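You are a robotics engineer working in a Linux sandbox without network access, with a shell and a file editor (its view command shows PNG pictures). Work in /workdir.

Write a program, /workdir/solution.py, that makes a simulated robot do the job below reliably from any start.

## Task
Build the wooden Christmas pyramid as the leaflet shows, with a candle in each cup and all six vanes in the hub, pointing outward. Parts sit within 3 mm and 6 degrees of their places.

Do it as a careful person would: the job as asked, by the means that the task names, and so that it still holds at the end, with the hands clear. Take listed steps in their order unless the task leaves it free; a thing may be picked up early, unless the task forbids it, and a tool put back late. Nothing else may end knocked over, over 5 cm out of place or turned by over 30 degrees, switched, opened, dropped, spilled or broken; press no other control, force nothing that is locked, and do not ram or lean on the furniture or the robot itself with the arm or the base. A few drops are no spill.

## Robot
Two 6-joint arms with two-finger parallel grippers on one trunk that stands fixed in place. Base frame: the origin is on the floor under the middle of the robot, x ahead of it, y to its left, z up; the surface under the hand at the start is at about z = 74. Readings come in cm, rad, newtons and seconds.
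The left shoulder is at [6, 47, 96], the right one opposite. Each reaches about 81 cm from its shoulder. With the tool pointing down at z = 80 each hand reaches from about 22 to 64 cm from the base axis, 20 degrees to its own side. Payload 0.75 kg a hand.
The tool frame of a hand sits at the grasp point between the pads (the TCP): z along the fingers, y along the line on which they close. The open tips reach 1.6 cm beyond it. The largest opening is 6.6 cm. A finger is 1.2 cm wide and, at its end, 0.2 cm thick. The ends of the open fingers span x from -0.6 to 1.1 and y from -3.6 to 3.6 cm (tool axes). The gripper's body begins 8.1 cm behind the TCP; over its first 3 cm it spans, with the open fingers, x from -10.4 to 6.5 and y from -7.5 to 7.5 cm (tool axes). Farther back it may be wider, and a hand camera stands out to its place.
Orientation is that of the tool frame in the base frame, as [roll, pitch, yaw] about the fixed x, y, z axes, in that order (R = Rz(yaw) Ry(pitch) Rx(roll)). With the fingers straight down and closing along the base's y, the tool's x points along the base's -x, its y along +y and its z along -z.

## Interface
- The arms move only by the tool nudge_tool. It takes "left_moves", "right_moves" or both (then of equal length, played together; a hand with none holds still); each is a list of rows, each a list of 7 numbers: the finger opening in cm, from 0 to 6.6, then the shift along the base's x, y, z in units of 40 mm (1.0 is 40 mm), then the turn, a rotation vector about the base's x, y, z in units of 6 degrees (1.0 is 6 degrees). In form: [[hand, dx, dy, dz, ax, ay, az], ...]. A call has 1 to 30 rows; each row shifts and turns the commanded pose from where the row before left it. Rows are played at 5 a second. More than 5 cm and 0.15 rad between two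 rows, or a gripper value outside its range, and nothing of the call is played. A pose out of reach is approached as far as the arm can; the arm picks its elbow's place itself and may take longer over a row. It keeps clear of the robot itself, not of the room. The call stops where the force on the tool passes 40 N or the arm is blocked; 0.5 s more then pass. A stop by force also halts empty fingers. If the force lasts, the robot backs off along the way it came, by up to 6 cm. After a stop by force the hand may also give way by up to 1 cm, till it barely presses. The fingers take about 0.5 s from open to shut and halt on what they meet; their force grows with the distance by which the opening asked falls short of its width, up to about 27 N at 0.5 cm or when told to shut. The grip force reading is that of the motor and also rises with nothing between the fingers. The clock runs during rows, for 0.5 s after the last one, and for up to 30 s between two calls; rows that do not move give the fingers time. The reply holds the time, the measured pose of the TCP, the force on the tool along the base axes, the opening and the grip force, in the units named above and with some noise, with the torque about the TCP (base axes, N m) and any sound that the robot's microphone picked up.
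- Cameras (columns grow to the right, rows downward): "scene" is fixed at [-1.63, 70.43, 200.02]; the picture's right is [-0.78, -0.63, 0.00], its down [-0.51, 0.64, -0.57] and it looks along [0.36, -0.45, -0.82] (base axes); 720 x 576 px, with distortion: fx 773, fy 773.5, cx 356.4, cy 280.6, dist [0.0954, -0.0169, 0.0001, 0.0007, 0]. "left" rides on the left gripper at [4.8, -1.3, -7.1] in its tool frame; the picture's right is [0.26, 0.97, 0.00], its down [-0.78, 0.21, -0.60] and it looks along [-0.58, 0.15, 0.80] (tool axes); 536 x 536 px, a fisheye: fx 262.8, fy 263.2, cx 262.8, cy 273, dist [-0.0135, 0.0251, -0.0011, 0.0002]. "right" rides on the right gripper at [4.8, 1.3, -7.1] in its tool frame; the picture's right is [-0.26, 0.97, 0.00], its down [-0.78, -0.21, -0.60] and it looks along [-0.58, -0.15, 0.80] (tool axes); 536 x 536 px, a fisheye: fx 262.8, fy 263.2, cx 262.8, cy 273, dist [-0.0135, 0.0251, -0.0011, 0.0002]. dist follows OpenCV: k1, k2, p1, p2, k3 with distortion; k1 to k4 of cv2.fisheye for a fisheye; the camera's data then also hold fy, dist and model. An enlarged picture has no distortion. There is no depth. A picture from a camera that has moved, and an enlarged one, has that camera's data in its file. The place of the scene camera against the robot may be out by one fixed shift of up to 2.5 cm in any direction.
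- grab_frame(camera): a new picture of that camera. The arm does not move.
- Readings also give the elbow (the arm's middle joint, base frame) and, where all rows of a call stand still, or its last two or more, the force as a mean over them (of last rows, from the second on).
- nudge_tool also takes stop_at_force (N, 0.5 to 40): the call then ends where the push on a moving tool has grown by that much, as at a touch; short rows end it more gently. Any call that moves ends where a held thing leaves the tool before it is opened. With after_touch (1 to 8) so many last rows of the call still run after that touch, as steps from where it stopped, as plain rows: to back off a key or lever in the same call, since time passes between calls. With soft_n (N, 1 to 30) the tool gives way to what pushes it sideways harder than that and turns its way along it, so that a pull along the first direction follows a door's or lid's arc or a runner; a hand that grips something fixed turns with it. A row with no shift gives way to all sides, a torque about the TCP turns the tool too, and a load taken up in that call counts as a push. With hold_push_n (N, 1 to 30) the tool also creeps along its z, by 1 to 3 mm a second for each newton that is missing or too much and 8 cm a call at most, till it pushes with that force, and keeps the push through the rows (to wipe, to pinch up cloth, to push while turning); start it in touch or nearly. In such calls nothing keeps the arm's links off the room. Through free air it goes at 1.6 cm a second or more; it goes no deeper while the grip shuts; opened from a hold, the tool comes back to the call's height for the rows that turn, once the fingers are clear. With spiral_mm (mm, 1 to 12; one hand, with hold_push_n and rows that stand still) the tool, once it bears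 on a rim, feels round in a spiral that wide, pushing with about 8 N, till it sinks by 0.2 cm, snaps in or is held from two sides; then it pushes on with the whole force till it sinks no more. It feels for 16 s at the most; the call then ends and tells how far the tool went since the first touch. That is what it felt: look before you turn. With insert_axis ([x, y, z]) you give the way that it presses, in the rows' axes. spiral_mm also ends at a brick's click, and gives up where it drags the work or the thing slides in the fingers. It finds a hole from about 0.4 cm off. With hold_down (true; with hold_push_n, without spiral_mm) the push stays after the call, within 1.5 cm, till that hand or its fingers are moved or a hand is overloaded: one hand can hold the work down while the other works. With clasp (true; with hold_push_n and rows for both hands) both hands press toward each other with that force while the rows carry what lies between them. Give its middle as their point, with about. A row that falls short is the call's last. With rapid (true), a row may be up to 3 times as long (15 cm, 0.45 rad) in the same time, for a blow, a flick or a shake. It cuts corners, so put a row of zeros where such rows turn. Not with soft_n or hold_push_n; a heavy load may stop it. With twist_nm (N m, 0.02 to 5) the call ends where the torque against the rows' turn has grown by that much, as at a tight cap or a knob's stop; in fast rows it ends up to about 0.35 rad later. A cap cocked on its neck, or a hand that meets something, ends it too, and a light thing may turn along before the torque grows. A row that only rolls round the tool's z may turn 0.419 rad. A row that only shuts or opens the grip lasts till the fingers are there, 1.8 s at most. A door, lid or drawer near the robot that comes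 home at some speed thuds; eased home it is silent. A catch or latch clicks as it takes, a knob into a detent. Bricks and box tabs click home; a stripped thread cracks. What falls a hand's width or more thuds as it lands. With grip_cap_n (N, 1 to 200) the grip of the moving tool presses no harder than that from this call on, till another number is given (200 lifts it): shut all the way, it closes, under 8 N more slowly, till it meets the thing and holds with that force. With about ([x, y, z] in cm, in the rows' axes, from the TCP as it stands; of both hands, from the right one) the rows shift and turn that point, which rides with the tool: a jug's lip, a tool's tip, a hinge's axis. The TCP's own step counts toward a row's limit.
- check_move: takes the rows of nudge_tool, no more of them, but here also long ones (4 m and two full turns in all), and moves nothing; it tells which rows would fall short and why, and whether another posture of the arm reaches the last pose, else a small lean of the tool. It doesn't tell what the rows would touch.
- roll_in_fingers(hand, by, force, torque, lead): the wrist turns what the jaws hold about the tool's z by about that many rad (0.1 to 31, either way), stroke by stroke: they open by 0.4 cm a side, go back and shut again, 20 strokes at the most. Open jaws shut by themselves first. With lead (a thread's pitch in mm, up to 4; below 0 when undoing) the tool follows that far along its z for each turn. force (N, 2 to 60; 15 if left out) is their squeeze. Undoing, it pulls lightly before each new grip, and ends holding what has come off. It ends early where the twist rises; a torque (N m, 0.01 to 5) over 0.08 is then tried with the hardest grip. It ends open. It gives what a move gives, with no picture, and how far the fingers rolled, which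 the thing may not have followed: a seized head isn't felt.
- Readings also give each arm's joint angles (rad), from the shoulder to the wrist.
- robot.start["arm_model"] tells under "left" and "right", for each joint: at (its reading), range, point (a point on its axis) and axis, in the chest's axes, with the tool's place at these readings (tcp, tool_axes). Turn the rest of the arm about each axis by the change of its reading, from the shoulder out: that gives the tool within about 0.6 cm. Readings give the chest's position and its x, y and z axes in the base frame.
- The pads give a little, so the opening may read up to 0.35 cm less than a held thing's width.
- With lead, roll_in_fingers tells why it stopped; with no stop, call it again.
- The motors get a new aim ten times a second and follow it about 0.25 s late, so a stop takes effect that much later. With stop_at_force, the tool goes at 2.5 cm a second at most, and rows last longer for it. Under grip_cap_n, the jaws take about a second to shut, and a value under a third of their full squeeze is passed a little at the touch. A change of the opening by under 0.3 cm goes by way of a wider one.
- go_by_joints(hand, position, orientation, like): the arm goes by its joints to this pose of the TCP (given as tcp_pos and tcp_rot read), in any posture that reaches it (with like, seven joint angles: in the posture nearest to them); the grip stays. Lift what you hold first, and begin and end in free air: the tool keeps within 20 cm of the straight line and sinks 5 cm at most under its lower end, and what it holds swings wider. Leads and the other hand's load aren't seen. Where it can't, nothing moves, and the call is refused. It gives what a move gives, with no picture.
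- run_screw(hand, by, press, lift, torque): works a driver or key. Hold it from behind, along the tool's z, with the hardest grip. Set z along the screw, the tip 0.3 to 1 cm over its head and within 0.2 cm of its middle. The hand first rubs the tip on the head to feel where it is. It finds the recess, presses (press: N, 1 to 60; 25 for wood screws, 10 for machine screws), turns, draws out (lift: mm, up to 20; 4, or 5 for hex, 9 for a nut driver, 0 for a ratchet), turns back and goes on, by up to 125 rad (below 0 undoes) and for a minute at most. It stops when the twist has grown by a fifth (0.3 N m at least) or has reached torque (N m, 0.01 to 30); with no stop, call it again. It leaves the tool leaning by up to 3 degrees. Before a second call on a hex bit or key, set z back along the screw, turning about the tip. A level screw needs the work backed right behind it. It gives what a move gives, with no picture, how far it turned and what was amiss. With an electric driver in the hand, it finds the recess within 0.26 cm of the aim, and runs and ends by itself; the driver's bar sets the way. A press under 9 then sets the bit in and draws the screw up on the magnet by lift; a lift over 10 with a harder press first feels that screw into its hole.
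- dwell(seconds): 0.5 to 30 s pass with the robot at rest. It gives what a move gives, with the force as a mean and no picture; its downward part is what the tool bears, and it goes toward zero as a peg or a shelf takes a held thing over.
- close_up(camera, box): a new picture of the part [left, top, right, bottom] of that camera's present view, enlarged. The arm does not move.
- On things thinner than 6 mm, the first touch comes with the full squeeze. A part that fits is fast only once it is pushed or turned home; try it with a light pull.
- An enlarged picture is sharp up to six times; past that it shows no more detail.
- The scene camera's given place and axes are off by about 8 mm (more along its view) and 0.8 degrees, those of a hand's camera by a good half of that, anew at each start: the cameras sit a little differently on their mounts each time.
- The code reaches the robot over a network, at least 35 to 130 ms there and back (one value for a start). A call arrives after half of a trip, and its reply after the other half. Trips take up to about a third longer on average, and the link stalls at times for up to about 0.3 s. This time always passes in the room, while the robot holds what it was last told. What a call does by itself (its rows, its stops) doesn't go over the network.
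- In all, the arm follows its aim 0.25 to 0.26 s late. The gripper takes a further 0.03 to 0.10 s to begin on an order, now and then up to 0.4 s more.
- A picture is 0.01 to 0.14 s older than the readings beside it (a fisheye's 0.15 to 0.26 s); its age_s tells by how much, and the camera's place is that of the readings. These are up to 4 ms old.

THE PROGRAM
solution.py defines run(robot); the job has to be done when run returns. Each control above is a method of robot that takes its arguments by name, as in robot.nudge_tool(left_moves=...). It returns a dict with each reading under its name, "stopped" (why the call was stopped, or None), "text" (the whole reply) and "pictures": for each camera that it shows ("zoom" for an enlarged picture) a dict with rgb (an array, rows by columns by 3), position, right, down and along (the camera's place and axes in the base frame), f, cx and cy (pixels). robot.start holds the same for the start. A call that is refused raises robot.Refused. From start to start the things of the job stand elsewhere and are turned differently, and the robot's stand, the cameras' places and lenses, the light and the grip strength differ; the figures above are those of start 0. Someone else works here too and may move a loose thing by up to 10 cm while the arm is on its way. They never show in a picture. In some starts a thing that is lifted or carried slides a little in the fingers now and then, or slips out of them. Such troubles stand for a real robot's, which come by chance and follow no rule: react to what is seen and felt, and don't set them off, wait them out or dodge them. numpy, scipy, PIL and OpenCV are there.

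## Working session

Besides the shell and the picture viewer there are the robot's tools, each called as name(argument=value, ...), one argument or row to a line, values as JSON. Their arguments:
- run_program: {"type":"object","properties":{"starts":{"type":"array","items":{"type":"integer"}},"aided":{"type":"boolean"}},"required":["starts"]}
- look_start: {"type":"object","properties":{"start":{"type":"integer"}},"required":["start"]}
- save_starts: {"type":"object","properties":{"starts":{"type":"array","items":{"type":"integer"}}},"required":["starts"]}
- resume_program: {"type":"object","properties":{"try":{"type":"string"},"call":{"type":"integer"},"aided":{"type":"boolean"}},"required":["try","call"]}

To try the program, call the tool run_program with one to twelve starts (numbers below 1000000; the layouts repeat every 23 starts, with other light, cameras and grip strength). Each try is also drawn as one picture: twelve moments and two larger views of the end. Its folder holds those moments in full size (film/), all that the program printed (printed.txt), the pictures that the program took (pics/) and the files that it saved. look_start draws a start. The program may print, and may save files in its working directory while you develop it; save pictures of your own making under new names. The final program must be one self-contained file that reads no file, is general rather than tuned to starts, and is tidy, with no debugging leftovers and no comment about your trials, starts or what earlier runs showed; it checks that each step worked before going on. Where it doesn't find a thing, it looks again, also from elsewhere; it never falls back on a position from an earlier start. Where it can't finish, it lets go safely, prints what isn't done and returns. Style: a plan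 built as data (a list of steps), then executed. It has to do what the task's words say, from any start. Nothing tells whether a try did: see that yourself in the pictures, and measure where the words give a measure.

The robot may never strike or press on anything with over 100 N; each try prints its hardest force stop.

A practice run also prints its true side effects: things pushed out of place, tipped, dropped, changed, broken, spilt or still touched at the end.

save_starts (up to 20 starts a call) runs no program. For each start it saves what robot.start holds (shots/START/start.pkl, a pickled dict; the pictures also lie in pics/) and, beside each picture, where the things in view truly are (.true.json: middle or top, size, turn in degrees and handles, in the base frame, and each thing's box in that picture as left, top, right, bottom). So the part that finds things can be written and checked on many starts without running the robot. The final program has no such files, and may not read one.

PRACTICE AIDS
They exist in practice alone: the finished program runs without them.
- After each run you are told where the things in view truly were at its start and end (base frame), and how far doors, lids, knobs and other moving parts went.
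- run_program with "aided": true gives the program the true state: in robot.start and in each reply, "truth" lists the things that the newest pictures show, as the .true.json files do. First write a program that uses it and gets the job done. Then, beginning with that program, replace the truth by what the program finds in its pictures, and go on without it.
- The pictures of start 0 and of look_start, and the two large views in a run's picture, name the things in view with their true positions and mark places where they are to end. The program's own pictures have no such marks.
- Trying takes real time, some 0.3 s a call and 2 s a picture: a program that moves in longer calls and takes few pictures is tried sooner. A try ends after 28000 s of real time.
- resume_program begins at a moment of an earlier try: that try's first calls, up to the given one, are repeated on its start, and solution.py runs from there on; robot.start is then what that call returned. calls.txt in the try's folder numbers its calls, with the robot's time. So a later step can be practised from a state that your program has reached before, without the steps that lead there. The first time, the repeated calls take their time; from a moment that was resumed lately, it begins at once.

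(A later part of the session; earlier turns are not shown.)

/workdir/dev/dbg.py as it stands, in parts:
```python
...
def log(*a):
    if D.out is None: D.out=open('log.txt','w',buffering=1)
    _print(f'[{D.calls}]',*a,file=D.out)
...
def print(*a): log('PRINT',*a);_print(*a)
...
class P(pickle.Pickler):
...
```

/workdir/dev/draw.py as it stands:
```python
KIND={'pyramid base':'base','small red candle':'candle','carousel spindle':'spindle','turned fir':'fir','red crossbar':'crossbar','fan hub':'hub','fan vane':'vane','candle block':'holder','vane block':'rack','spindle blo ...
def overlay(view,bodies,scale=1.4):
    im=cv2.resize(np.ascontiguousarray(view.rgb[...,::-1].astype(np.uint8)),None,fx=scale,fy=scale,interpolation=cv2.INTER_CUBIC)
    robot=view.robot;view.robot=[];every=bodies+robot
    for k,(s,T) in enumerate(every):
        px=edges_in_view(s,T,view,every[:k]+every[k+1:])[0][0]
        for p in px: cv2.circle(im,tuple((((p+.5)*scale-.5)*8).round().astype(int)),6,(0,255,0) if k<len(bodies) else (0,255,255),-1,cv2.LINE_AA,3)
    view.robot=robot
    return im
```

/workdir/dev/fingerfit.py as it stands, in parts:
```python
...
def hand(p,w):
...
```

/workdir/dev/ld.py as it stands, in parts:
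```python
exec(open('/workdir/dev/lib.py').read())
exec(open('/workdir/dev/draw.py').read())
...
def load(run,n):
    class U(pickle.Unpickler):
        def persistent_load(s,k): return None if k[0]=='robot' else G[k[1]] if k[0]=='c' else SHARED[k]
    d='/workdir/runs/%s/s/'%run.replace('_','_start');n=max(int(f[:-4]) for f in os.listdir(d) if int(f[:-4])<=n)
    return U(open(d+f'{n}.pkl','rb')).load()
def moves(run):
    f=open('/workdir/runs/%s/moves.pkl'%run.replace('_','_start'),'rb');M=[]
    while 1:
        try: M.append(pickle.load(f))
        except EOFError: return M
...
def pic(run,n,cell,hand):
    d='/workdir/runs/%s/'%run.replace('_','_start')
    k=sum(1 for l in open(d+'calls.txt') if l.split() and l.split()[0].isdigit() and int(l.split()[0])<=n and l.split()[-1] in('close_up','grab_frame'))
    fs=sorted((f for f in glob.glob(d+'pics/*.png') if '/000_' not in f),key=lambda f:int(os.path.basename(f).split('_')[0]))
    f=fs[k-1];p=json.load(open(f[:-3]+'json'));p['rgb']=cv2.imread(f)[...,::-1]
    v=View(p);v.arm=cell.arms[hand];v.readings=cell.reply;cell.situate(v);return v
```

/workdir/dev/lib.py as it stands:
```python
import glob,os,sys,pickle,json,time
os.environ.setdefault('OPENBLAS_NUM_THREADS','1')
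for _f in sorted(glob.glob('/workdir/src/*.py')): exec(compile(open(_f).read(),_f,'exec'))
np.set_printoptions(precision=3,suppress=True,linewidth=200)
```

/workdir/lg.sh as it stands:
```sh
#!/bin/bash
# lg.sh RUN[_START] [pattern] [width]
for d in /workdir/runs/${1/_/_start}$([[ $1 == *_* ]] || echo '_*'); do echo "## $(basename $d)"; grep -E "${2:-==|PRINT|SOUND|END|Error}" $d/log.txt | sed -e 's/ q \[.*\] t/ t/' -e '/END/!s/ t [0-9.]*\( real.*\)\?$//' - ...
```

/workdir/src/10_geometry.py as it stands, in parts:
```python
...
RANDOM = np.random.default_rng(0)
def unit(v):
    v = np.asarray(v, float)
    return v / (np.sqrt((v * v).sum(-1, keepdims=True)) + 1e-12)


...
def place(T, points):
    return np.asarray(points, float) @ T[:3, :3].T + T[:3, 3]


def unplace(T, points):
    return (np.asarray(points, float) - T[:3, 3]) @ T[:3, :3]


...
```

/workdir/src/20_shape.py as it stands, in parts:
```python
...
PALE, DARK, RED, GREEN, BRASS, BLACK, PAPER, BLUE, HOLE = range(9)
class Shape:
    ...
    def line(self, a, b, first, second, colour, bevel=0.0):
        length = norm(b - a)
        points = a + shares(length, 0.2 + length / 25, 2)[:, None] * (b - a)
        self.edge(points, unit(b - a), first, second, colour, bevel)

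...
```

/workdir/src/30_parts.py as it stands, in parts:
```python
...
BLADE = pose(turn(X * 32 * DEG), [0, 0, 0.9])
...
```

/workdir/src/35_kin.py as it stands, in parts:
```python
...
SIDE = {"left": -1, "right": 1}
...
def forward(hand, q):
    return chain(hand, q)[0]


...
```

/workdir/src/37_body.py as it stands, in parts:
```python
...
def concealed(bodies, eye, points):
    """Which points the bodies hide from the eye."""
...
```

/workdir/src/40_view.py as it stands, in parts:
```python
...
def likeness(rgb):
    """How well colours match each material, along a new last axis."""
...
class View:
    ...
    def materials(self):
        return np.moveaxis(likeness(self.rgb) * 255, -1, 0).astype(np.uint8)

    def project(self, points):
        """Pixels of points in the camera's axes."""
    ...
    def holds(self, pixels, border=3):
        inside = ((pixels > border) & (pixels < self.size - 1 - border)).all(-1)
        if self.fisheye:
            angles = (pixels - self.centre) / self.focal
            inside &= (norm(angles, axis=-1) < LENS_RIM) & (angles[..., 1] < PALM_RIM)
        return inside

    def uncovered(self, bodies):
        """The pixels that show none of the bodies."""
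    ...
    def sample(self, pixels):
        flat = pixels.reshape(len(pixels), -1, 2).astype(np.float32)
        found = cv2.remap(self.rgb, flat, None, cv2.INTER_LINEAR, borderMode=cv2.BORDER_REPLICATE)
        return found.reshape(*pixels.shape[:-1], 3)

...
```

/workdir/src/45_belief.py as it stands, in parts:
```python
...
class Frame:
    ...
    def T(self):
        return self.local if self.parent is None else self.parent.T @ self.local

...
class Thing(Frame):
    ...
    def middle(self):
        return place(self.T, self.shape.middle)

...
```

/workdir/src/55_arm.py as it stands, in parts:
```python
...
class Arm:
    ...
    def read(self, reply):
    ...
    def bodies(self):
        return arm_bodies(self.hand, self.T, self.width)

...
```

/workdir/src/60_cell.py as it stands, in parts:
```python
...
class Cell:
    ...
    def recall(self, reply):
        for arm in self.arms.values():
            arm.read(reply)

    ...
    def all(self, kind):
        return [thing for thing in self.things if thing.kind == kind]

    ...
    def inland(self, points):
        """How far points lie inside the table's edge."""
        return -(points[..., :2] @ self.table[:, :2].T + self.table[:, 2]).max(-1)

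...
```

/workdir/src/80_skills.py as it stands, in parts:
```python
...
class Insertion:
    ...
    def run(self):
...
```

run_program(
  starts=[2,3,12,17,18,20,21,30,27,29,31,33],
  aided=true,
)

```text
start 2: the program ran to its end; ended at 2015 s after 1168 calls; force stops 0; side effects: none; picture: runs/024_start2/film.png
truly, at the start (base frame, cm): pyramid base middle [57.2, 16.5, 83.0], turned -87.0 degrees; small red candle middle [41.2, 44.8, 78.1], turned -81.0 degrees; small red candle middle [41.9, 40.8, 78.1], turned -81.0 degrees; small red candle middle [42.5, 36.9, 78.1], turned -81.0 degrees; small red candle middle [43.1, 32.9, 78.1], turned -81.0 degrees; carousel spindle middle [55.9, 59.5, 83.4], turned -160.0 degrees; turned fir middle [60.1, 36.7, 78.0], turned -21.0 degrees; red crossbar middle [75.9, 36.8, 74.6], turned -91.0 degrees; fan hub middle [68.2, -13.3, 76.6], turned -43.0 degrees; fan vane middle [36.6, -15.3, 75.0], turned -100.0 degrees; fan vane middle [52.0, -1.0, 75.0], turned -51.0 degrees; fan vane middle [38.6, 13.2, 75.0], turned 95.0 degrees; fan vane middle [52.5, -33.1, 75.0], turned -124.0 degrees; fan vane middle [54.3, -14.0, 75.0], turned -97.0 degrees; fan vane middle [45.8, -23.8, 76.6], turned 0.0 degrees; vane block middle [41.6, -11.3, 75.3], turned -90.0 degrees
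truly, at the end (base frame, cm): pyramid base middle [54.2, 17.7, 83.0], turned -81.0 degrees; small red candle middle [48.8, 10.2, 79.8], turned -83.0 degrees; small red candle middle [61.7, 12.2, 79.8], turned 99.0 degrees; small red candle middle [59.6, 25.1, 79.8], turned 9.0 degrees; small red candle middle [46.8, 23.1, 79.8], turned -94.0 degrees; carousel spindle middle [54.2, 17.6, 86.1], turned 125.0 degrees; turned fir middle [54.2, 17.6, 82.6], turned 43.0 degrees; red crossbar middle [54.2, 17.6, 91.1], turned 99.0 degrees; fan hub middle [54.0, 17.4, 95.8], turned -101.0 degrees; fan vane middle [36.6, -15.3, 75.0], turned -100.0 degrees; fan vane middle [52.0, -1.0, 75.0], turned -51.0 degrees; fan vane middle [39.1, -44.0, 75.3], turned -125.0 degrees; fan vane middle [47.0, 14.8, 95.2], turned -158.0 degrees; fan vane middle [52.6, 10.0, 95.1], turned -101.0 degrees; fan vane middle [45.8, -23.8, 76.6], turned 0.0 degrees; candle block middle [42.3, 38.8, 75.0], turned -81.0 degrees
Setback: the jaws missed the vane
Setback: the jaws missed the vane
Setback: no free way for the left arm
Setback: no free way for the left arm
Setback: the jaws missed the vane
Setback: the vane is not where it was
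Setback: the vane is not where it was
Setback: the vane is not where it was
Setback: the vane is not where it was
Not done: vane 3 in the hub, vane 4 in the hub, vane 5 in the hub, vane 6 in the hub

start 3: the program ran to its end; ended at 498 s after 267 calls; force stops 0; side effects: none; picture: runs/024_start3/film.png
truly, at the start (base frame, cm): pyramid base middle [59.5, 11.7, 83.0], turned -103.0 degrees; small red candle middle [39.1, 44.3, 78.1], turned -95.0 degrees; small red candle middle [38.8, 40.3, 78.1], turned -95.0 degrees; small red candle middle [38.5, 36.3, 78.1], turned -95.0 degrees; small red candle middle [38.2, 32.3, 78.1], turned -95.0 degrees; carousel spindle middle [49.9, 52.9, 83.9], turned -22.0 degrees; turned fir middle [41.2, 9.0, 78.0], turned -88.0 degrees; red crossbar middle [57.0, 30.5, 74.6], turned -18.0 degrees; fan hub middle [58.3, -21.9, 76.6], turned -70.0 degrees; fan vane middle [56.2, -13.3, 75.0], turned 174.0 degrees; fan vane middle [44.5, -5.6, 76.6], turned 0.0 degrees; fan vane middle [44.4, -10.6, 76.6], turned 0.0 degrees; fan vane middle [48.2, -25.4, 75.0], turned -83.0 degrees; fan vane middle [60.7, -35.7, 75.0], turned -52.0 degrees; fan vane middle [47.0, -43.7, 75.0], turned -124.0 degrees; candle block middle [38.7, 38.3, 75.0], turned -95.0 degrees
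truly, at the end (base frame, cm): pyramid base middle [56.8, 14.0, 83.0], turned -100.0 degrees; small red candle middle [45.2, 35.5, 77.6], turned 74.0 degrees; small red candle middle [38.8, 40.4, 78.1], turned -95.0 degrees; small red candle middle [64.3, 19.3, 79.8], turned 111.0 degrees; small red candle middle [38.2, 32.4, 78.1], turned -95.0 degrees; carousel spindle middle [49.9, 52.9, 83.9], turned -22.0 degrees; turned fir middle [41.2, 9.0, 78.0], turned -88.0 degrees; red crossbar middle [57.0, 30.5, 74.6], turned -18.0 degrees; fan hub middle [58.3, -21.9, 76.6], turned -70.0 degrees; fan vane middle [56.2, -13.3, 75.0], turned 174.0 degrees; fan vane middle [44.5, -5.6, 76.6], turned 0.0 degrees; fan vane middle [44.4, -10.6, 76.6], turned 0.0 degrees; fan vane middle [48.2, -25.4, 75.0], turned -83.0 degrees; fan vane middle [60.7, -35.7, 75.0], turned -52.0 degrees; fan vane middle [47.0, -43.7, 75.0], turned -124.0 degrees; candle block middle [38.6, 38.4, 75.0], turned -95.0 degrees
Setback: the candle is not where it was
Setback: no free way for the left arm
Setback: no free way for the left arm
Setback: no free way for the left arm
Setback: no free way for the left arm
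Setback: no free way for the left arm
Setback: no free way for the left arm
Setback: no free way for the left arm
Setback: no free way for the left arm
Setback: no free way for the left arm
Setback: no free way for the left arm
Not done: candle 2 in a cup, candle 3 in a cup, candle 4 in a cup, spindle in the bearing, fir over the spindle, crossbar on the posts, hub on the spindle, vane 1 in the hub, vane 2 in the hub, vane 3 in the hub, vane 4 in the hub, vane 5 in the hub, vane 6 in the hub

start 12: the program ran to its end; ended at 1850 s after 1163 calls; force stops 0; side effects: none; picture: runs/024_start12/film.png
truly, at the start (base frame, cm): pyramid base middle [50.2, 2.2, 83.0], turned -100.0 degrees; small red candle middle [34.3, 36.8, 78.1], turned -87.0 degrees; small red candle middle [34.5, 32.8, 78.1], turned -87.0 degrees; small red candle middle [34.7, 28.8, 78.1], turned -87.0 degrees; small red candle middle [34.9, 24.8, 78.1], turned -87.0 degrees; carousel spindle middle [46.4, 41.3, 83.9], turned 80.0 degrees; turned fir middle [43.3, 22.7, 78.0], turned 42.0 degrees; red crossbar middle [73.9, 32.3, 74.6], turned -40.0 degrees; fan hub middle [54.8, -20.3, 76.6], turned 129.0 degrees; fan vane middle [42.0, -13.9, 75.0], turned -31.0 degrees; fan vane middle [31.4, -31.2, 75.0], turned -106.0 degrees; fan vane middle [65.3, -20.1, 75.0], turned 89.0 degrees; fan vane middle [41.2, -31.5, 76.6], turned 0.0 degrees; fan vane middle [54.5, -38.5, 75.0], turned 159.0 degrees; fan vane middle [55.5, -53.7, 75.0], turned 24.0 degrees; candle block middle [34.6, 30.8, 75.0], turned -87.0 degrees
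truly, at the end (base frame, cm): pyramid base middle [50.2, 2.2, 83.0], turned -100.0 degrees; small red candle middle [44.9, 9.7, 79.8], turned -55.0 degrees; small red candle middle [42.7, -3.1, 79.8], turned 95.0 degrees; small red candle middle [55.6, -5.3, 79.8], turned -122.0 degrees; small red candle middle [57.8, 7.4, 79.8], turned 139.0 degrees; carousel spindle middle [50.2, 2.1, 86.1], turned -40.0 degrees; turned fir middle [50.2, 2.1, 82.6], turned 144.0 degrees; red crossbar middle [50.3, 2.2, 91.1], turned -100.0 degrees; fan hub middle [50.2, 2.1, 95.8], turned -104.0 degrees; fan vane middle [44.7, 7.3, 95.5], turned 136.0 degrees; fan vane middle [52.1, 9.4, 95.5], turned 75.0 degrees; fan vane middle [48.4, -5.3, 95.5], turned -104.0 degrees; fan vane middle [43.0, -0.1, 95.5], turned -163.0 degrees; fan vane middle [57.5, 4.2, 95.5], turned 16.0 degrees; fan vane middle [55.7, -3.1, 95.5], turned -44.0 degrees; candle block middle [34.6, 30.8, 75.0], turned -87.0 degrees
Setback: the left arm stopped: stopped in row 12 (left hand): the held thing left the tool; the commanded pose is now the measured one
The pyramid is built.

start 17: the program ran to its end; ended at 2807 s after 1649 calls; force stops 0; side effects: none; picture: runs/024_start17/film.png
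truly, at the start (base frame, cm): pyramid base middle [59.5, 6.6, 83.0], turned 89.0 degrees; small red candle middle [39.5, 41.6, 78.1], turned -86.0 degrees; small red candle middle [39.8, 37.6, 78.1], turned -86.0 degrees; small red candle middle [40.1, 33.7, 78.1], turned -86.0 degrees; small red candle middle [40.4, 29.7, 78.1], turned -86.0 degrees; carousel spindle middle [50.5, 35.0, 84.4], turned -98.0 degrees; turned fir middle [58.2, 23.2, 78.0], turned -99.0 degrees; red crossbar middle [66.7, 34.4, 74.6], turned -89.0 degrees; fan hub middle [63.0, -12.2, 76.6], turned 170.0 degrees; fan vane middle [49.2, -12.6, 76.6], turned -3.0 degrees; fan vane middle [51.7, -22.2, 75.0], turned -10.0 degrees; fan vane middle [38.0, -18.1, 75.0], turned -101.0 degrees; fan vane middle [72.8, -29.6, 75.0], turned 169.0 degrees; fan vane middle [38.1, 6.5, 75.0], turned 51.0 degrees; fan vane middle [47.7, -47.2, 75.0], turned -128.0 degrees; candle block middle [39.9, 35.6, 75.0], turned -86.0 degrees
truly, at the end (base frame, cm): pyramid base middle [52.3, 1.0, 83.0], turned 85.0 degrees; small red candle middle [58.1, -6.1, 79.8], turned 76.0 degrees; small red candle middle [59.4, 6.8, 79.8], turned 115.0 degrees; small red candle middle [45.2, -4.9, 79.8], turned 133.0 degrees; small red candle middle [46.4, 8.0, 79.8], turned -110.0 degrees; carousel spindle middle [52.3, 1.0, 86.1], turned 158.0 degrees; turned fir middle [52.3, 1.1, 82.6], turned -12.0 degrees; red crossbar middle [52.3, 0.9, 91.1], turned -96.0 degrees; fan hub middle [52.3, 1.0, 95.8], turned 10.0 degrees; fan vane middle [54.8, 8.1, 95.5], turned 70.0 degrees; fan vane middle [57.2, -4.8, 95.5], turned -50.0 degrees; fan vane middle [44.9, -0.5, 95.5], turned -167.0 degrees; fan vane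 middle [49.8, -6.2, 95.5], turned -109.0 degrees; fan vane middle [59.7, 2.4, 95.5], turned 10.0 degrees; fan vane middle [47.4, 6.8, 95.5], turned 130.0 degrees; candle block middle [39.8, 35.7, 75.0], turned -86.0 degrees
Setback: the crossbar is not where it was
Setback: the vane is not where it was
Setback: the vane is not where it was
Setback: the vane is not where it was
Setback: the vane has moved
Setback: the vane is not where it was
Setback: the vane is nowhere to be seen
Setback: the vane is not where it was
Setback: the vane is not where it was
Setback: the vane is nowhere to be seen
Setback: the vane is not where it was
Setback: no free way for the left arm
The pyramid is built.

start 18: the program ran to its end; ended at 1756 s after 1119 calls; force stops 0; side effects: none; picture: runs/024_start18/film.png
truly, at the start (base frame, cm): pyramid base middle [52.0, -5.0, 83.0], turned -90.0 degrees; small red candle middle [34.9, 28.7, 78.1], turned -90.0 degrees; small red candle middle [35.0, 24.7, 78.1], turned -90.0 degrees; small red candle middle [35.0, 20.7, 78.1], turned -90.0 degrees; small red candle middle [35.0, 16.7, 78.1], turned -90.0 degrees; carousel spindle middle [49.7, 33.5, 83.4], turned 138.0 degrees; turned fir middle [36.0, 2.2, 78.0], turned -19.0 degrees; red crossbar middle [65.8, 16.1, 74.6], turned 142.0 degrees; fan hub middle [61.9, -24.2, 76.6], turned -158.0 degrees; fan vane middle [40.1, -21.4, 76.6], turned 13.0 degrees; fan vane middle [41.2, -26.3, 76.6], turned 13.0 degrees; fan vane middle [60.2, -40.2, 75.0], turned 33.0 degrees; fan vane middle [43.4, -36.0, 76.6], turned 13.0 degrees; fan vane middle [33.6, -8.4, 75.0], turned 18.0 degrees; fan vane middle [37.5, -55.0, 75.0], turned 136.0 degrees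; vane block middle [38.8, -34.5, 75.3], turned -77.0 degrees
truly, at the end (base frame, cm): pyramid base middle [52.1, -5.0, 83.0], turned -90.0 degrees; small red candle middle [58.6, 1.4, 79.8], turned -46.0 degrees; small red candle middle [58.6, -11.5, 79.8], turned -122.0 degrees; small red candle middle [45.5, -11.5, 79.8], turned -47.0 degrees; small red candle middle [45.6, 1.5, 79.8], turned -45.0 degrees; carousel spindle middle [52.1, -5.1, 86.1], turned 26.0 degrees; turned fir middle [52.0, -5.0, 82.6], turned -125.0 degrees; red crossbar middle [52.1, -5.0, 91.1], turned 90.0 degrees; fan hub middle [52.0, -5.1, 95.8], turned 71.0 degrees; fan vane middle [47.1, 0.7, 95.5], turned 131.0 degrees; fan vane middle [44.5, -6.3, 95.5], turned -172.0 degrees; fan vane middle [56.9, -10.9, 95.5], turned -49.0 degrees; fan vane middle [49.5, -12.2, 95.5], turned -110.0 degrees; fan vane middle [54.5, 2.1, 95.5], turned 71.0 degrees; fan vane middle [59.5, -3.7, 95.5], turned 11.0 degrees; vane block middle [38.6, -34.5, 75.3], turned -77.0 degrees
The pyramid is built.

start 20: the program ran to its end; ended at 1930 s after 1297 calls; force stops 0; side effects: none; picture: runs/024_start20/film.png
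truly, at the start (base frame, cm): pyramid base middle [54.0, -0.8, 83.0], turned -8.0 degrees; small red candle middle [34.5, 28.3, 78.1], turned -73.0 degrees; small red candle middle [35.7, 24.5, 78.1], turned -73.0 degrees; small red candle middle [36.9, 20.7, 78.1], turned -73.0 degrees; small red candle middle [38.1, 16.9, 78.1], turned -73.0 degrees; carousel spindle middle [56.9, 42.6, 83.4], turned 111.0 degrees; turned fir middle [48.9, 21.1, 78.0], turned -47.0 degrees; red crossbar middle [69.4, 27.4, 74.6], turned 100.0 degrees; fan hub middle [58.7, -22.9, 76.6], turned 164.0 degrees; fan vane middle [32.8, -13.9, 75.0], turned -154.0 degrees; fan vane middle [61.1, -38.3, 75.0], turned 78.0 degrees; fan vane middle [43.7, -57.4, 75.0], turned 167.0 degrees; fan vane middle [45.7, -23.1, 75.0], turned 72.0 degrees; fan vane middle [34.6, -3.0, 75.0], turned 39.0 degrees; fan vane middle [54.1, -37.3, 75.0], turned -128.0 degrees; candle block middle [36.3, 22.6, 75.0], turned -73.0 degrees
truly, at the end (base frame, cm): pyramid base middle [54.1, -0.8, 83.0], turned -8.0 degrees; small red candle middle [46.8, -6.4, 79.8], turned 67.0 degrees; small red candle middle [61.5, 4.7, 79.8], turned 157.0 degrees; small red candle middle [48.6, 6.6, 79.8], turned -80.0 degrees; small red candle middle [59.7, -8.2, 79.8], turned -113.0 degrees; carousel spindle middle [54.1, -0.8, 86.1], turned -46.0 degrees; turned fir middle [54.2, -0.8, 82.6], turned -143.0 degrees; red crossbar middle [54.2, -0.9, 91.1], turned 172.0 degrees; fan hub middle [54.1, -0.8, 95.8], turned -140.0 degrees; fan vane middle [59.9, 4.0, 95.5], turned 39.0 degrees; fan vane middle [46.9, 1.7, 95.5], turned 162.0 degrees; fan vane middle [48.3, -5.6, 95.5], turned -140.0 degrees; fan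 vane middle [55.4, -8.2, 95.5], turned -80.0 degrees; fan vane middle [61.2, -3.3, 95.5], turned -19.0 degrees; fan vane middle [52.8, 6.7, 95.5], turned 100.0 degrees; vane block middle [37.0, -29.0, 75.3], turned -90.0 degrees
Setback: the left arm stopped: stopped in row 9 (left hand): the held thing left the tool; the commanded pose is now the measured one
Setback: the vane sticks on its way in
The pyramid is built.

start 21: the program ran to its end; ended at 2244 s after 1387 calls; force stops 0; side effects: none; picture: runs/024_start21/film.png
truly, at the start (base frame, cm): pyramid base middle [49.8, -5.7, 83.0], turned 80.0 degrees; small red candle middle [34.0, 30.8, 78.1], turned -94.0 degrees; small red candle middle [33.8, 26.8, 78.1], turned -94.0 degrees; small red candle middle [33.5, 22.8, 78.1], turned -94.0 degrees; small red candle middle [33.2, 18.8, 78.1], turned -94.0 degrees; carousel spindle middle [47.4, 25.5, 84.4], turned -96.0 degrees; turned fir middle [39.2, 39.4, 78.0], turned -53.0 degrees; red crossbar middle [53.8, 16.6, 74.6], turned 178.0 degrees; fan hub middle [30.4, -12.1, 76.6], turned 85.0 degrees; fan vane middle [25.5, -27.8, 75.0], turned 87.0 degrees; fan vane middle [30.5, 1.7, 75.0], turned -62.0 degrees; fan vane middle [53.9, -57.6, 75.0], turned -129.0 degrees; fan vane middle [41.0, -41.9, 75.0], turned -178.0 degrees; fan vane middle [50.8, -25.6, 75.0], turned 100.0 degrees; fan vane middle [28.1, -48.5, 75.0], turned -92.0 degrees; candle block middle [33.6, 24.8, 75.0], turned -94.0 degrees
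truly, at the end (base frame, cm): pyramid base middle [49.9, -5.7, 83.0], turned 79.0 degrees; small red candle middle [42.3, -11.0, 79.8], turned 80.0 degrees; small red candle middle [57.5, -0.6, 79.8], turned 110.0 degrees; small red candle middle [55.1, -13.3, 79.8], turned -87.0 degrees; small red candle middle [44.7, 1.9, 79.8], turned -160.0 degrees; carousel spindle middle [49.9, -5.7, 86.1], turned 22.0 degrees; turned fir middle [49.9, -5.7, 82.6], turned 83.0 degrees; red crossbar middle [49.9, -5.8, 91.1], turned 79.0 degrees; fan hub middle [49.9, -5.7, 95.8], turned -178.0 degrees; fan vane middle [57.5, -5.4, 95.5], turned 2.0 degrees; fan vane middle [53.4, 1.0, 95.5], turned 62.0 degrees; fan vane middle [45.9, 0.7, 95.5], turned 122.0 degrees; fan vane middle [46.5, -12.5, 95.5], turned -115.0 degrees; fan vane middle [54.0, -12.1, 95.5], turned -57.0 degrees; fan vane middle [42.3, -6.0, 95.5], turned -178.0 degrees; vane block middle [32.3, -34.0, 75.3], turned -89.0 degrees
Setback: the fir sticks on its way in
Setback: the crossbar is not where it was
Setback: the vane is not where it was
The pyramid is built.

start 30: the program ran to its end; ended at 3291 s after 1827 calls; force stops 0; side effects: none; picture: runs/024_start30/film.png
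truly, at the start (base frame, cm): pyramid base middle [55.8, 2.8, 83.0], turned -89.0 degrees; small red candle middle [33.7, 35.2, 78.1], turned -78.0 degrees; small red candle middle [34.5, 31.3, 78.1], turned -78.0 degrees; small red candle middle [35.4, 27.4, 78.1], turned -78.0 degrees; small red candle middle [36.3, 23.5, 78.1], turned -78.0 degrees; carousel spindle middle [49.2, 41.8, 83.9], turned 141.0 degrees; turned fir middle [32.1, 9.8, 78.0], turned -159.0 degrees; red crossbar middle [65.3, 31.5, 74.6], turned -134.0 degrees; fan hub middle [58.2, -18.2, 76.6], turned -53.0 degrees; fan vane middle [35.0, -7.7, 75.0], turned 133.0 degrees; fan vane middle [44.4, -19.7, 75.0], turned 97.0 degrees; fan vane middle [43.0, -49.1, 75.0], turned -2.0 degrees; fan vane middle [41.2, -31.5, 76.6], turned 0.0 degrees; fan vane middle [62.8, -33.8, 75.0], turned 109.0 degrees; fan vane middle [37.5, -43.3, 76.0], turned 0.0 degrees; candle block middle [35.0, 29.4, 75.0], turned -78.0 degrees
truly, at the end (base frame, cm): pyramid base middle [55.8, 2.8, 83.0], turned -90.0 degrees; small red candle middle [49.4, -3.7, 79.8], turned 95.0 degrees; small red candle middle [62.4, -3.7, 79.8], turned -141.0 degrees; small red candle middle [62.3, 9.3, 79.8], turned -59.0 degrees; small red candle middle [49.3, 9.3, 79.8], turned -104.0 degrees; carousel spindle middle [55.8, 2.7, 86.1], turned 39.0 degrees; turned fir middle [55.9, 2.7, 82.6], turned -21.0 degrees; red crossbar middle [55.9, 2.7, 91.1], turned 90.0 degrees; fan hub middle [55.8, 2.6, 95.8], turned 133.0 degrees; fan vane middle [50.6, 8.2, 95.6], turned 133.0 degrees; fan vane middle [53.6, -4.6, 95.3], turned -107.0 degrees; fan vane middle [63.2, 4.3, 95.6], turned 13.0 degrees; fan vane middle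 [48.4, 0.8, 95.4], turned -165.0 degrees; fan vane middle [61.0, -2.9, 95.4], turned -47.0 degrees; fan vane middle [37.6, -43.2, 76.0], turned 0.0 degrees; candle block middle [35.0, 29.3, 75.0], turned -77.0 degrees
Setback: the vane is not where it was
Setback: the vane is nowhere to be seen
Setback: the vane is not where it was
Setback: the vane is nowhere to be seen
Setback: the vane is not where it was
Setback: the vane is nowhere to be seen
Setback: the vane is not where it was
Setback: the vane is nowhere to be seen
Setback: the vane is not where it was
Setback: the vane is nowhere to be seen
Setback: the vane is not where it was
Setback: the vane is nowhere to be seen
Setback: the vane is not where it was
Setback: the vane is nowhere to be seen
Setback: the vane is not where it was
Setback: the vane is nowhere to be seen
Setback: the vane is not where it was
Setback: the vane is nowhere to be seen
Setback: the vane is not where it was
Setback: the vane is nowhere to be seen
Setback: the vane is not where it was
Setback: the vane is nowhere to be seen
Setback: the vane is not where it was
Setback: the vane is nowhere to be seen
Not done: vane 6 in the hub

start 27: the program ran to its end; ended at 2002 s after 1286 calls; force stops 0; side effects: none; picture: runs/024_start27/film.png
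truly, at the start (base frame, cm): pyramid base middle [48.3, 2.4, 83.0], turned -90.0 degrees; small red candle middle [39.4, 40.8, 78.1], turned -96.0 degrees; small red candle middle [39.0, 36.9, 78.1], turned -96.0 degrees; small red candle middle [38.5, 32.9, 78.1], turned -96.0 degrees; small red candle middle [38.1, 28.9, 78.1], turned -96.0 degrees; carousel spindle middle [57.7, 42.9, 83.9], turned -80.0 degrees; turned fir middle [48.1, 21.7, 78.0], turned 7.0 degrees; red crossbar middle [58.7, 24.7, 74.6], turned 110.0 degrees; fan hub middle [61.0, -15.7, 76.6], turned -171.0 degrees; fan vane middle [31.4, 16.3, 75.0], turned -130.0 degrees; fan vane middle [32.3, -9.2, 76.0], turned 98.0 degrees; fan vane middle [32.4, -49.7, 75.0], turned 138.0 degrees; fan vane middle [48.0, -27.1, 75.0], turned -11.0 degrees; fan vane middle [33.5, -24.0, 76.6], turned -4.0 degrees; fan vane middle [49.8, -43.6, 75.0], turned -31.0 degrees; vane block middle [29.9, -16.2, 75.3], turned -94.0 degrees
truly, at the end (base frame, cm): pyramid base middle [48.3, 2.4, 83.0], turned -90.0 degrees; small red candle middle [54.9, -4.1, 79.8], turned -164.0 degrees; small red candle middle [54.8, 8.9, 79.8], turned -25.0 degrees; small red candle middle [41.8, 8.9, 79.8], turned -149.0 degrees; small red candle middle [41.8, -4.1, 79.8], turned 91.0 degrees; carousel spindle middle [48.3, 2.4, 86.1], turned -79.0 degrees; turned fir middle [48.3, 2.4, 82.6], turned 95.0 degrees; red crossbar middle [48.4, 2.4, 91.1], turned 90.0 degrees; fan hub middle [48.3, 2.4, 95.8], turned -30.0 degrees; fan vane middle [54.8, -1.5, 95.5], turned -30.0 degrees; fan vane middle [41.7, 6.2, 95.5], turned 150.0 degrees; fan vane middle [48.2, -5.2, 95.5], turned -90.0 degrees; fan vane middle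 [54.9, 6.0, 95.5], turned 29.0 degrees; fan vane middle [48.5, 9.9, 95.5], turned 88.0 degrees; fan vane middle [41.6, -1.3, 95.5], turned -152.0 degrees; candle block middle [38.8, 34.9, 75.0], turned -96.0 degrees
Setback: the hub is not where it was
Setback: the vane is not where it was
Setback: the vane is not where it was
The pyramid is built.

start 29: the program ran to its end; ended at 2889 s after 1619 calls; force stops 0; side effects: none; picture: runs/024_start29/film.png
truly, at the start (base frame, cm): pyramid base middle [50.9, 13.4, 83.0], turned -78.0 degrees; small red candle middle [28.8, 43.2, 78.1], turned -73.0 degrees; small red candle middle [30.0, 39.4, 78.1], turned -73.0 degrees; small red candle middle [31.1, 35.6, 78.1], turned -73.0 degrees; small red candle middle [32.3, 31.7, 78.1], turned -73.0 degrees; carousel spindle middle [58.3, 59.3, 83.9], turned -169.0 degrees; turned fir middle [51.3, 36.7, 78.0], turned 22.0 degrees; red crossbar middle [64.0, 45.9, 74.6], turned 0.0 degrees; fan hub middle [49.9, -11.6, 76.6], turned -66.0 degrees; fan vane middle [29.1, 13.1, 75.0], turned -164.0 degrees; fan vane middle [36.2, -6.5, 76.6], turned 0.0 degrees; fan vane middle [36.2, -11.5, 76.6], turned 0.0 degrees; fan vane middle [27.9, -31.7, 75.0], turned -95.0 degrees; fan vane middle [36.2, -21.5, 76.6], turned 0.0 degrees; fan vane middle [51.6, -25.7, 75.0], turned -7.0 degrees; vane block middle [32.0, -14.0, 75.3], turned -90.0 degrees
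truly, at the end (base frame, cm): pyramid base middle [50.9, 13.4, 83.0], turned -78.0 degrees; small red candle middle [56.0, 21.0, 79.8], turned -3.0 degrees; small red candle middle [43.2, 18.4, 79.8], turned 177.0 degrees; small red candle middle [58.6, 8.3, 79.8], turned -63.0 degrees; small red candle middle [45.9, 5.7, 79.8], turned -34.0 degrees; carousel spindle middle [51.0, 13.3, 86.1], turned 136.0 degrees; turned fir middle [51.0, 13.3, 82.6], turned 72.0 degrees; red crossbar middle [51.0, 13.4, 91.1], turned -78.0 degrees; fan hub middle [51.1, 13.4, 95.8], turned -136.0 degrees; fan vane middle [58.4, 11.2, 95.2], turned -17.0 degrees; fan vane middle [45.7, 8.1, 95.7], turned -136.0 degrees; fan vane middle [49.5, 20.8, 95.6], turned 101.0 degrees; fan vane middle [31.7, 14.6, 75.0], turned 170.0 degrees; fan vane middle [56.7, 18.5, 95.3], turned 42.0 degrees; fan vane middle [52.9, 6.0, 95.5], turned -76.0 degrees; candle block middle [30.8, 37.5, 75.0], turned -72.0 degrees
Setback: the vane is far from its way in
Setback: the vane is not where it was
Setback: the vane is nowhere to be seen
Setback: the vane is not where it was
Setback: the vane is nowhere to be seen
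Setback: the vane is not where it was
Setback: the vane is nowhere to be seen
Setback: the vane is not where it was
Setback: the vane is nowhere to be seen
Setback: the vane is not where it was
Setback: the vane is nowhere to be seen
Setback: the vane is not where it was
Setback: the vane is nowhere to be seen
Setback: the vane is not where it was
Not done: vane 6 in the hub

start 31: the program ran to its end; ended at 2627 s after 1460 calls; force stops 0; side effects: none; picture: runs/024_start31/film.png
truly, at the start (base frame, cm): pyramid base middle [51.1, -3.3, 83.0], turned 90.0 degrees; small red candle middle [27.9, 29.2, 78.1], turned -78.0 degrees; small red candle middle [28.8, 25.3, 78.1], turned -78.0 degrees; small red candle middle [29.7, 21.4, 78.1], turned -78.0 degrees; small red candle middle [30.5, 17.5, 78.1], turned -78.0 degrees; carousel spindle middle [38.2, 24.6, 83.4], turned 103.0 degrees; turned fir middle [30.6, -2.9, 78.0], turned 42.0 degrees; red crossbar middle [58.3, 24.1, 74.6], turned 53.0 degrees; fan hub middle [57.5, -26.9, 76.6], turned -75.0 degrees; fan vane middle [41.7, -20.1, 75.0], turned -177.0 degrees; fan vane middle [30.7, -13.6, 75.0], turned 177.0 degrees; fan vane middle [26.3, -34.9, 75.0], turned 86.0 degrees; fan vane middle [45.4, -29.6, 75.0], turned -13.0 degrees; fan vane middle [48.8, -41.0, 75.0], turned -10.0 degrees; fan vane middle [34.7, -44.8, 75.3], turned 93.0 degrees; vane block middle [32.0, -34.0, 75.3], turned -90.0 degrees
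truly, at the end (base frame, cm): pyramid base middle [49.4, -0.9, 83.0], turned 102.0 degrees; small red candle middle [44.5, -8.7, 79.8], turned 2.0 degrees; small red candle middle [54.4, 6.8, 79.8], turned 117.0 degrees; small red candle middle [57.2, -5.8, 79.8], turned -77.0 degrees; small red candle middle [41.7, 4.1, 79.8], turned -61.0 degrees; carousel spindle middle [49.4, -0.9, 86.1], turned -16.0 degrees; turned fir middle [49.5, -0.9, 82.6], turned -49.0 degrees; red crossbar middle [49.5, -0.9, 91.1], turned -78.0 degrees; fan hub middle [49.4, -1.0, 95.8], turned 139.0 degrees; fan vane middle [42.3, -3.5, 95.3], turned -161.0 degrees; fan vane middle [56.6, 1.5, 95.6], turned 19.0 degrees; fan vane middle [43.7, 4.0, 95.6], turned 139.0 degrees; fan vane middle [48.1, -8.5, 95.2], turned -100.0 degrees; fan vane middle [55.2, -6.0, 95.3], turned -41.0 degrees; fan vane middle [34.7, -44.8, 75.3], turned 93.0 degrees; vane block middle [32.0, -34.0, 75.3], turned -90.0 degrees
Setback: the vane is not where it was
Setback: the vane is not where it was
Setback: the vane is not where it was
Setback: the vane is nowhere to be seen
Setback: the vane is not where it was
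Setback: the vane is nowhere to be seen
Setback: the vane is not where it was
Setback: the vane is nowhere to be seen
Setback: the vane is not where it was
Setback: the vane is nowhere to be seen
Setback: the vane is not where it was
Setback: the vane is nowhere to be seen
Setback: the vane is not where it was
Setback: the vane is nowhere to be seen
Setback: the vane is not where it was
Not done: vane 6 in the hub

start 33: the program ran to its end; ended at 1800 s after 1172 calls; force stops 0; side effects: none; picture: runs/024_start33/film.png
truly, at the start (base frame, cm): pyramid base middle [54.8, 9.0, 83.0], turned -90.0 degrees; small red candle middle [36.2, 43.8, 78.1], turned -92.0 degrees; small red candle middle [36.0, 39.8, 78.1], turned -92.0 degrees; small red candle middle [35.8, 35.8, 78.1], turned -92.0 degrees; small red candle middle [35.7, 31.8, 78.1], turned -92.0 degrees; carousel spindle middle [35.4, 55.7, 83.9], turned -81.0 degrees; turned fir middle [38.4, 24.0, 78.0], turned -42.0 degrees; red crossbar middle [54.4, 30.0, 74.6], turned -18.0 degrees; fan hub middle [60.0, -13.9, 76.6], turned 137.0 degrees; fan vane middle [32.2, -4.8, 75.0], turned -99.0 degrees; fan vane middle [37.6, 7.6, 75.0], turned -47.0 degrees; fan vane middle [41.9, -18.5, 76.6], turned 0.0 degrees; fan vane middle [54.0, -36.6, 75.0], turned -110.0 degrees; fan vane middle [41.8, -28.5, 76.6], turned 0.0 degrees; fan vane middle [30.6, -28.5, 75.0], turned 79.0 degrees; candle block middle [35.9, 37.8, 75.0], turned -92.0 degrees
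truly, at the end (base frame, cm): pyramid base middle [54.9, 9.1, 83.0], turned -89.0 degrees; small red candle middle [48.3, 15.5, 79.8], turned -162.0 degrees; small red candle middle [61.4, 15.6, 79.8], turned 60.0 degrees; small red candle middle [61.5, 2.6, 79.8], turned -103.0 degrees; small red candle middle [48.4, 2.5, 79.8], turned -165.0 degrees; carousel spindle middle [54.9, 9.0, 86.1], turned 21.0 degrees; turned fir middle [54.8, 9.0, 82.6], turned 103.0 degrees; red crossbar middle [54.9, 9.1, 91.1], turned 91.0 degrees; fan hub middle [54.9, 9.0, 95.8], turned -20.0 degrees; fan vane middle [56.2, 1.5, 95.5], turned -80.0 degrees; fan vane middle [53.7, 16.5, 95.5], turned 99.0 degrees; fan vane middle [47.7, 11.5, 95.5], turned 162.0 degrees; fan vane middle [60.7, 13.8, 95.5], turned 39.0 degrees; fan vane middle [49.0, 4.1, 95.5], turned -140.0 degrees; fan vane middle [62.0, 6.3, 95.5], turned -20.0 degrees; candle block middle [36.0, 37.8, 75.0], turned -92.0 degrees
The pyramid is built.
```

```bash
cd /workdir; sort -k3 -n /tmp/mem.txt | tail -1; for s in 30 29 31 17; do ./lg.sh 024_$s 'missing|look_for|MOVED|slide' 70 | cut -c1-620; done; cat >> dev/ld.py <<'E'
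def wides(run,a,b,cell):
    d='/workdir/runs/%s/'%run.replace('_','_start');M=moves(run);V=[]
    import re
    hands={int(m[1]):m[2] for m in re.finditer(r'look (\d+) ([lr])',open(d+'log.txt').read())}
    for l in open(d+'calls.txt'):
        w=l.split()
        if w[-1]=='grab_frame' and a<=int(w[0])<=b:
            n=int(w[0]);r={}
            for h in SIDE:
                q=[m for m in M if m[1]==h and m[0]<=n][-1][5];T=forward(h,q)
                r.update({h+'_joint angles':np.insert(q,2,0),h+'_tcp_pos':T[:3,3],h+'_tcp_rot':Rotation.from_matrix(T[:3,:3]).as_euler('xyz'),h+'_gripper_width':6.6})
            cell.recall(r);v=pic(run,n,cell,'left' if hands[n]=='l' else 'right');v.readings=r;v.n=n;V.append(v)
    cell.recall(cell.reply);return V
E
```

```text
Mem:            3984        2391        1416          13         424        1592
## 024_start30
[114] missing ['vane', 'vane'] [1071] look_for vane [1123] missing ['vane', 'vane'] [1123] look_for vane [1175] missing ['vane', 'vane'] [1175] look_for vane [1227] missing ['vane', 'vane'] [1227] look_for vane [1279] missing ['vane'] [1425] look_for vane [1477] missing ['vane'] [1477] look_for vane [1527] missing ['vane'] [1527] look_for vane [1577] missing ['vane'] [1577] look_for vane [1629] missing ['vane'] [1629] look_for vane [1677] missing ['vane'] [1677] look_for vane [1727] missing ['vane'] [1727] look_for vane [1775] missing ['vane'] [1775] look_for vane [1826] missing ['vane']
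## 024_start29
[118] missing ['vane'] [1172] look_for vane [1217] missing ['vane'] [1217] look_for vane [1268] missing ['vane'] [1268] look_for vane [1322] missing ['vane'] [1322] look_for vane [1368] missing ['vane'] [1368] look_for vane [1420] missing ['vane'] [1420] look_for vane [1470] missing ['vane'] [1470] look_for vane [1519] missing []
## 024_start31
[113] missing ['vane'] [1064] look_for vane [1116] missing [] [1116] slide_base left  [1131] MOVED base [51.1, -3.3, 83.0] [49.5, -1.1, 83.0] hands [54. 7.  [1139] look_for vane [1154] missing [] [1158] look_for vane [1209] missing ['vane'] [1209] look_for vane [1257] missing ['vane'] [1257] look_for vane [1308] missing ['vane'] [1308] look_for vane [1359] missing ['vane'] [1359] look_for vane [1408] missing ['vane'] [1408] look_for vane [1459] missing ['vane']
## 024_start17
[116] missing ['stand', 'vane', 'vane', 'vane'] [116] slide_base left  [135] MOVED base [59.5, 6.6, 83.0] [54.2, 2.9, 83.0] hands [47. -3. 78 [136] MOVED base [54.2, 2.9, 83.0] [53.6, 2.5, 83.0] hands [47. -3. 78 [137] MOVED base [53.6, 2.5, 83.0] [52.7, 1.5, 83.0] hands [46. -4. 78 [139] MOVED base [52.7, 1.5, 83.0] [52.2, 1.0, 83.0] hands [45. -4. 78 [1058] look_for vane [1110] missing ['vane', 'vane'] [1212] look_for vane [1227] missing ['vane'] [1233] look_for vane [1250] missing ['vane'] [1395] look_for vane [1446] missing ['vane'] [1446] look_for vane [1461] missing [] [1466] look_for vane [1520] missing ['
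```

```bash
cd /workdir; cat > /tmp/t.py <<'E'
exec(open('/workdir/dev/ld.py').read())
ims=[]
for run,a,b,P in(('024_29',1217,1268,[31.7,14.6,75]),('024_30',1425,1477,[37.6,-43.2,76]),('024_31',1209,1257,[34.7,-44.8,75.3]),('024_17',1058,1110,[38,-18.1,75])):
    c=load(run,a);V=wides(run,a,b,c);P=np.array(P)
    print(run,len(V),'inland',c.inland(P),[t.middle.round().tolist() for t in c.all('vane') if not t.seat])
    V=[v for v in V if v.holds(v.project(unplace(v.T,P))) and not concealed(v.robot,v.T[:3,3],P[None])[0]]
    V.sort(key=lambda v:norm(v.T[:3,3]-P));row=[];print([(v.n,v.arm.hand[0],round(norm(v.T[:3,3]-P))) for v in V])
    for v in (V*4)[:4]:
        u=v.project(unplace(v.T,P));cr=lambda im:cv2.resize(cv2.getRectSubPix(im,(110,110),(float(u[0]),float(u[1]))),(176,176))
        row+=[cr(v.rgb[...,::-1].astype(np.uint8).copy()),cr(cv2.cvtColor(v.materials[PALE].copy(),8))]
    ims.append(np.hstack(row))
cv2.imwrite('m.png',np.vstack(ims))
E
python3 /tmp/t.py
```

```text
024_29 16 inland 17.7 []
[(1233, 'l', 16), (1237, 'l', 36), (1229, 'l', 37), (1243, 'l', 38), (1246, 'l', 49), (1259, 'r', 64), (1262, 'r', 78)]
024_30 16 inland 18.019553187641147 []
[(1477, 'r', 34), (1471, 'r', 36), (1474, 'r', 36), (1462, 'r', 51), (1437, 'l', 87)]
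024_31 16 inland 20.700000000000003 []
[(1213, 'r', 23), (1219, 'r', 27), (1241, 'r', 33), (1238, 'r', 36), (1232, 'r', 37), (1223, 'r', 37), (1235, 'r', 39), (1216, 'r', 39), (1226, 'r', 43)]
024_17 16 inland 3.0 []
[(1098, 'r', 37), (1095, 'r', 37), (1101, 'r', 38), (1076, 'l', 43), (1069, 'l', 46), (1107, 'r', 54), (1082, 'l', 66)]
```

View /workdir/m.png

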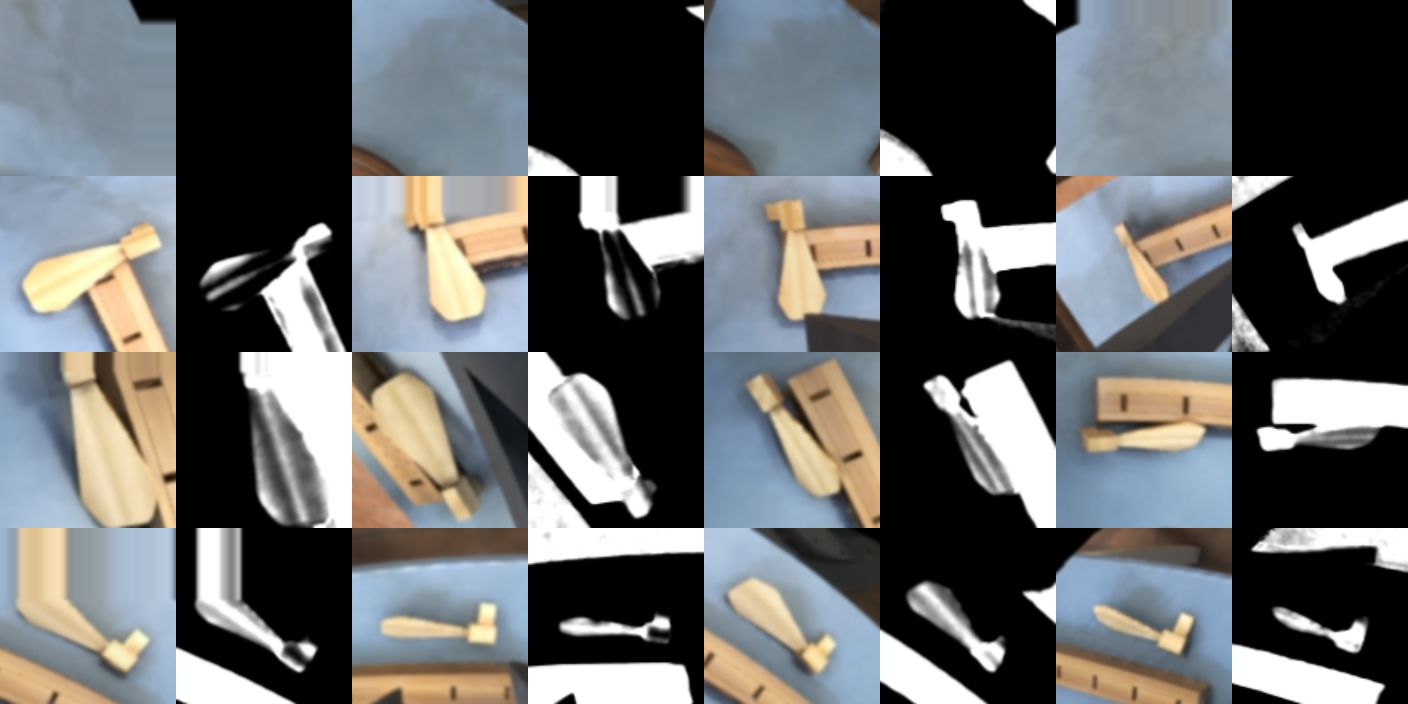

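```bash
cd /workdir; cat > dev/col.py <<'E'
exec(open('/workdir/dev/ld.py').read())
out={}
for d in sorted(glob.glob('runs/02[34]_start*')):
    run=d[5:].replace('start','');n=min(int(f[:-4]) for f in os.listdir(d+'/s'))
    c=load(run,n);V=wides(run,0,40,c)
    for v in V:
        eye=v.T[:3,3]
        def add(k,P):
            u=v.project(unplace(v.T,P));u=u[v.holds(u,8)]
            if len(u): out.setdefault((run,v.arm.hand[0],k),[]).append(v.sample(u[None])[0])
        for t in c.things:
            S=t.shape.skin;S=S[S[:,6]==t.shape.colour]
            if t.kind=='vane': S=S[(S[:,0]>4)&(S[:,0]<8)&(np.abs(unplace(BLADE,S[:,:3])[:,1])<.6)]
            P=place(t.T,S[:,:3]+.05*S[:,3:6]);k=((S[:,3:6]@t.T[:3,:3].T)*unit(eye-P)).sum(1)>(.85 if t.kind=='candle' else .6);P=P[k]
            add(t.kind,P[~concealed(c.bodies()+v.robot,eye,P)])
        P=RANDOM.uniform([38,-40,74],[75,55,74],(600,3));u=v.project(unplace(v.T,P));k=v.holds(u,8);P,u=P[k],u[k].astype(int)
        add('table',P[cv2.erode(v.uncovered(c.bodies()+v.robot).astype(np.uint8),np.ones((7,7)))[u[:,1],u[:,0]]>0])
pickle.dump({k:np.vstack(v) for k,v in out.items()},open('dev/col.pkl','wb'))
E
python3 dev/col.py; cat > /tmp/t.py <<'E'
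exec(open('/workdir/dev/lib.py').read())
O=pickle.load(open('dev/col.pkl','rb'))
def f(x):
    l=np.log(x+8);return l[:,0]-l[:,1],l[:,1]-l[:,2]
cols=dict(vane=(0,200,255),rack=(0,120,255),spindle=(120,255,255),table=(255,100,0),leaflet=(255,255,255),hub=(80,80,160),base=(200,0,200),fir=(0,255,0),candle=(0,0,255),crossbar=(100,100,255))
im=np.zeros((700,1100,3),np.uint8)
for (r,h,k),x in O.items():
    if k in cols:
        a,b=f(x[RANDOM.integers(len(x),size=150)]);u=(300+a*600).astype(int).clip(0,1099);v=(430-b*600).astype(int).clip(0,699);im[v,u]=cols[k];im[v-1,u]=cols[k]
for g in np.arange(-.4,1.3,.2):
    cv2.line(im,(int(300+g*600),0),(int(300+g*600),700),(60,60,60));cv2.putText(im,'%.1f'%g,(int(300+g*600),690),0,.4,(255,255,255))
    cv2.line(im,(0,int(430-g*600)),(1100,int(430-g*600)),(60,60,60));cv2.putText(im,'%.1f'%g,(2,int(430-g*600)),0,.4,(255,255,255))
cv2.imwrite('m.png',im)
for k,m in dict(vane=PALE,rack=PALE,spindle=PALE,table=BLUE,leaflet=PAPER,hub=DARK,base=DARK,fir=GREEN,candle=RED,crossbar=RED).items():
    print(k,' '.join(f'{r}:{v:.2f}' for v,r in sorted((likeness(x)[:,m].mean(),r[4:]+h) for (r,h,kk),x in O.items() if kk==k and len(x)>30)[:6]))
E
python3 /tmp/t.py
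```

```text
vane 30r:0.84 1l:0.88 1r:0.98 17r:0.98 3r:0.99 15r:1.00
rack 17l:0.88 17l:0.88 18l:0.88 3l:0.92 21l:0.93 3l:0.93
spindle 31r:0.87 21r:0.91 31l:0.92 17l:0.92 17l:0.92 3l:0.93
table 12r:0.28 12r:0.37 19l:0.47 12l:0.53 31l:0.54 30l:0.54
leaflet 19r:0.82 27r:0.83 7r:0.84 12r:0.84 18r:0.85 12r:0.85
hub 3l:0.88 3l:0.89 17l:0.91 15l:0.92 20l:0.92 17l:0.93
base 17l:0.95 17l:0.96 15r:0.96 17r:0.96 3l:0.96 1r:0.96
fir 15r:0.91 2r:0.93 27r:0.95 20r:0.96 2r:0.97 1r:0.98
candle 17l:0.57 3l:0.58 16l:0.77 12l:0.80 19l:0.81 15l:0.84
crossbar 16r:0.73 15r:0.85 13r:0.86 21r:0.88 15l:0.90 18r:0.92
```

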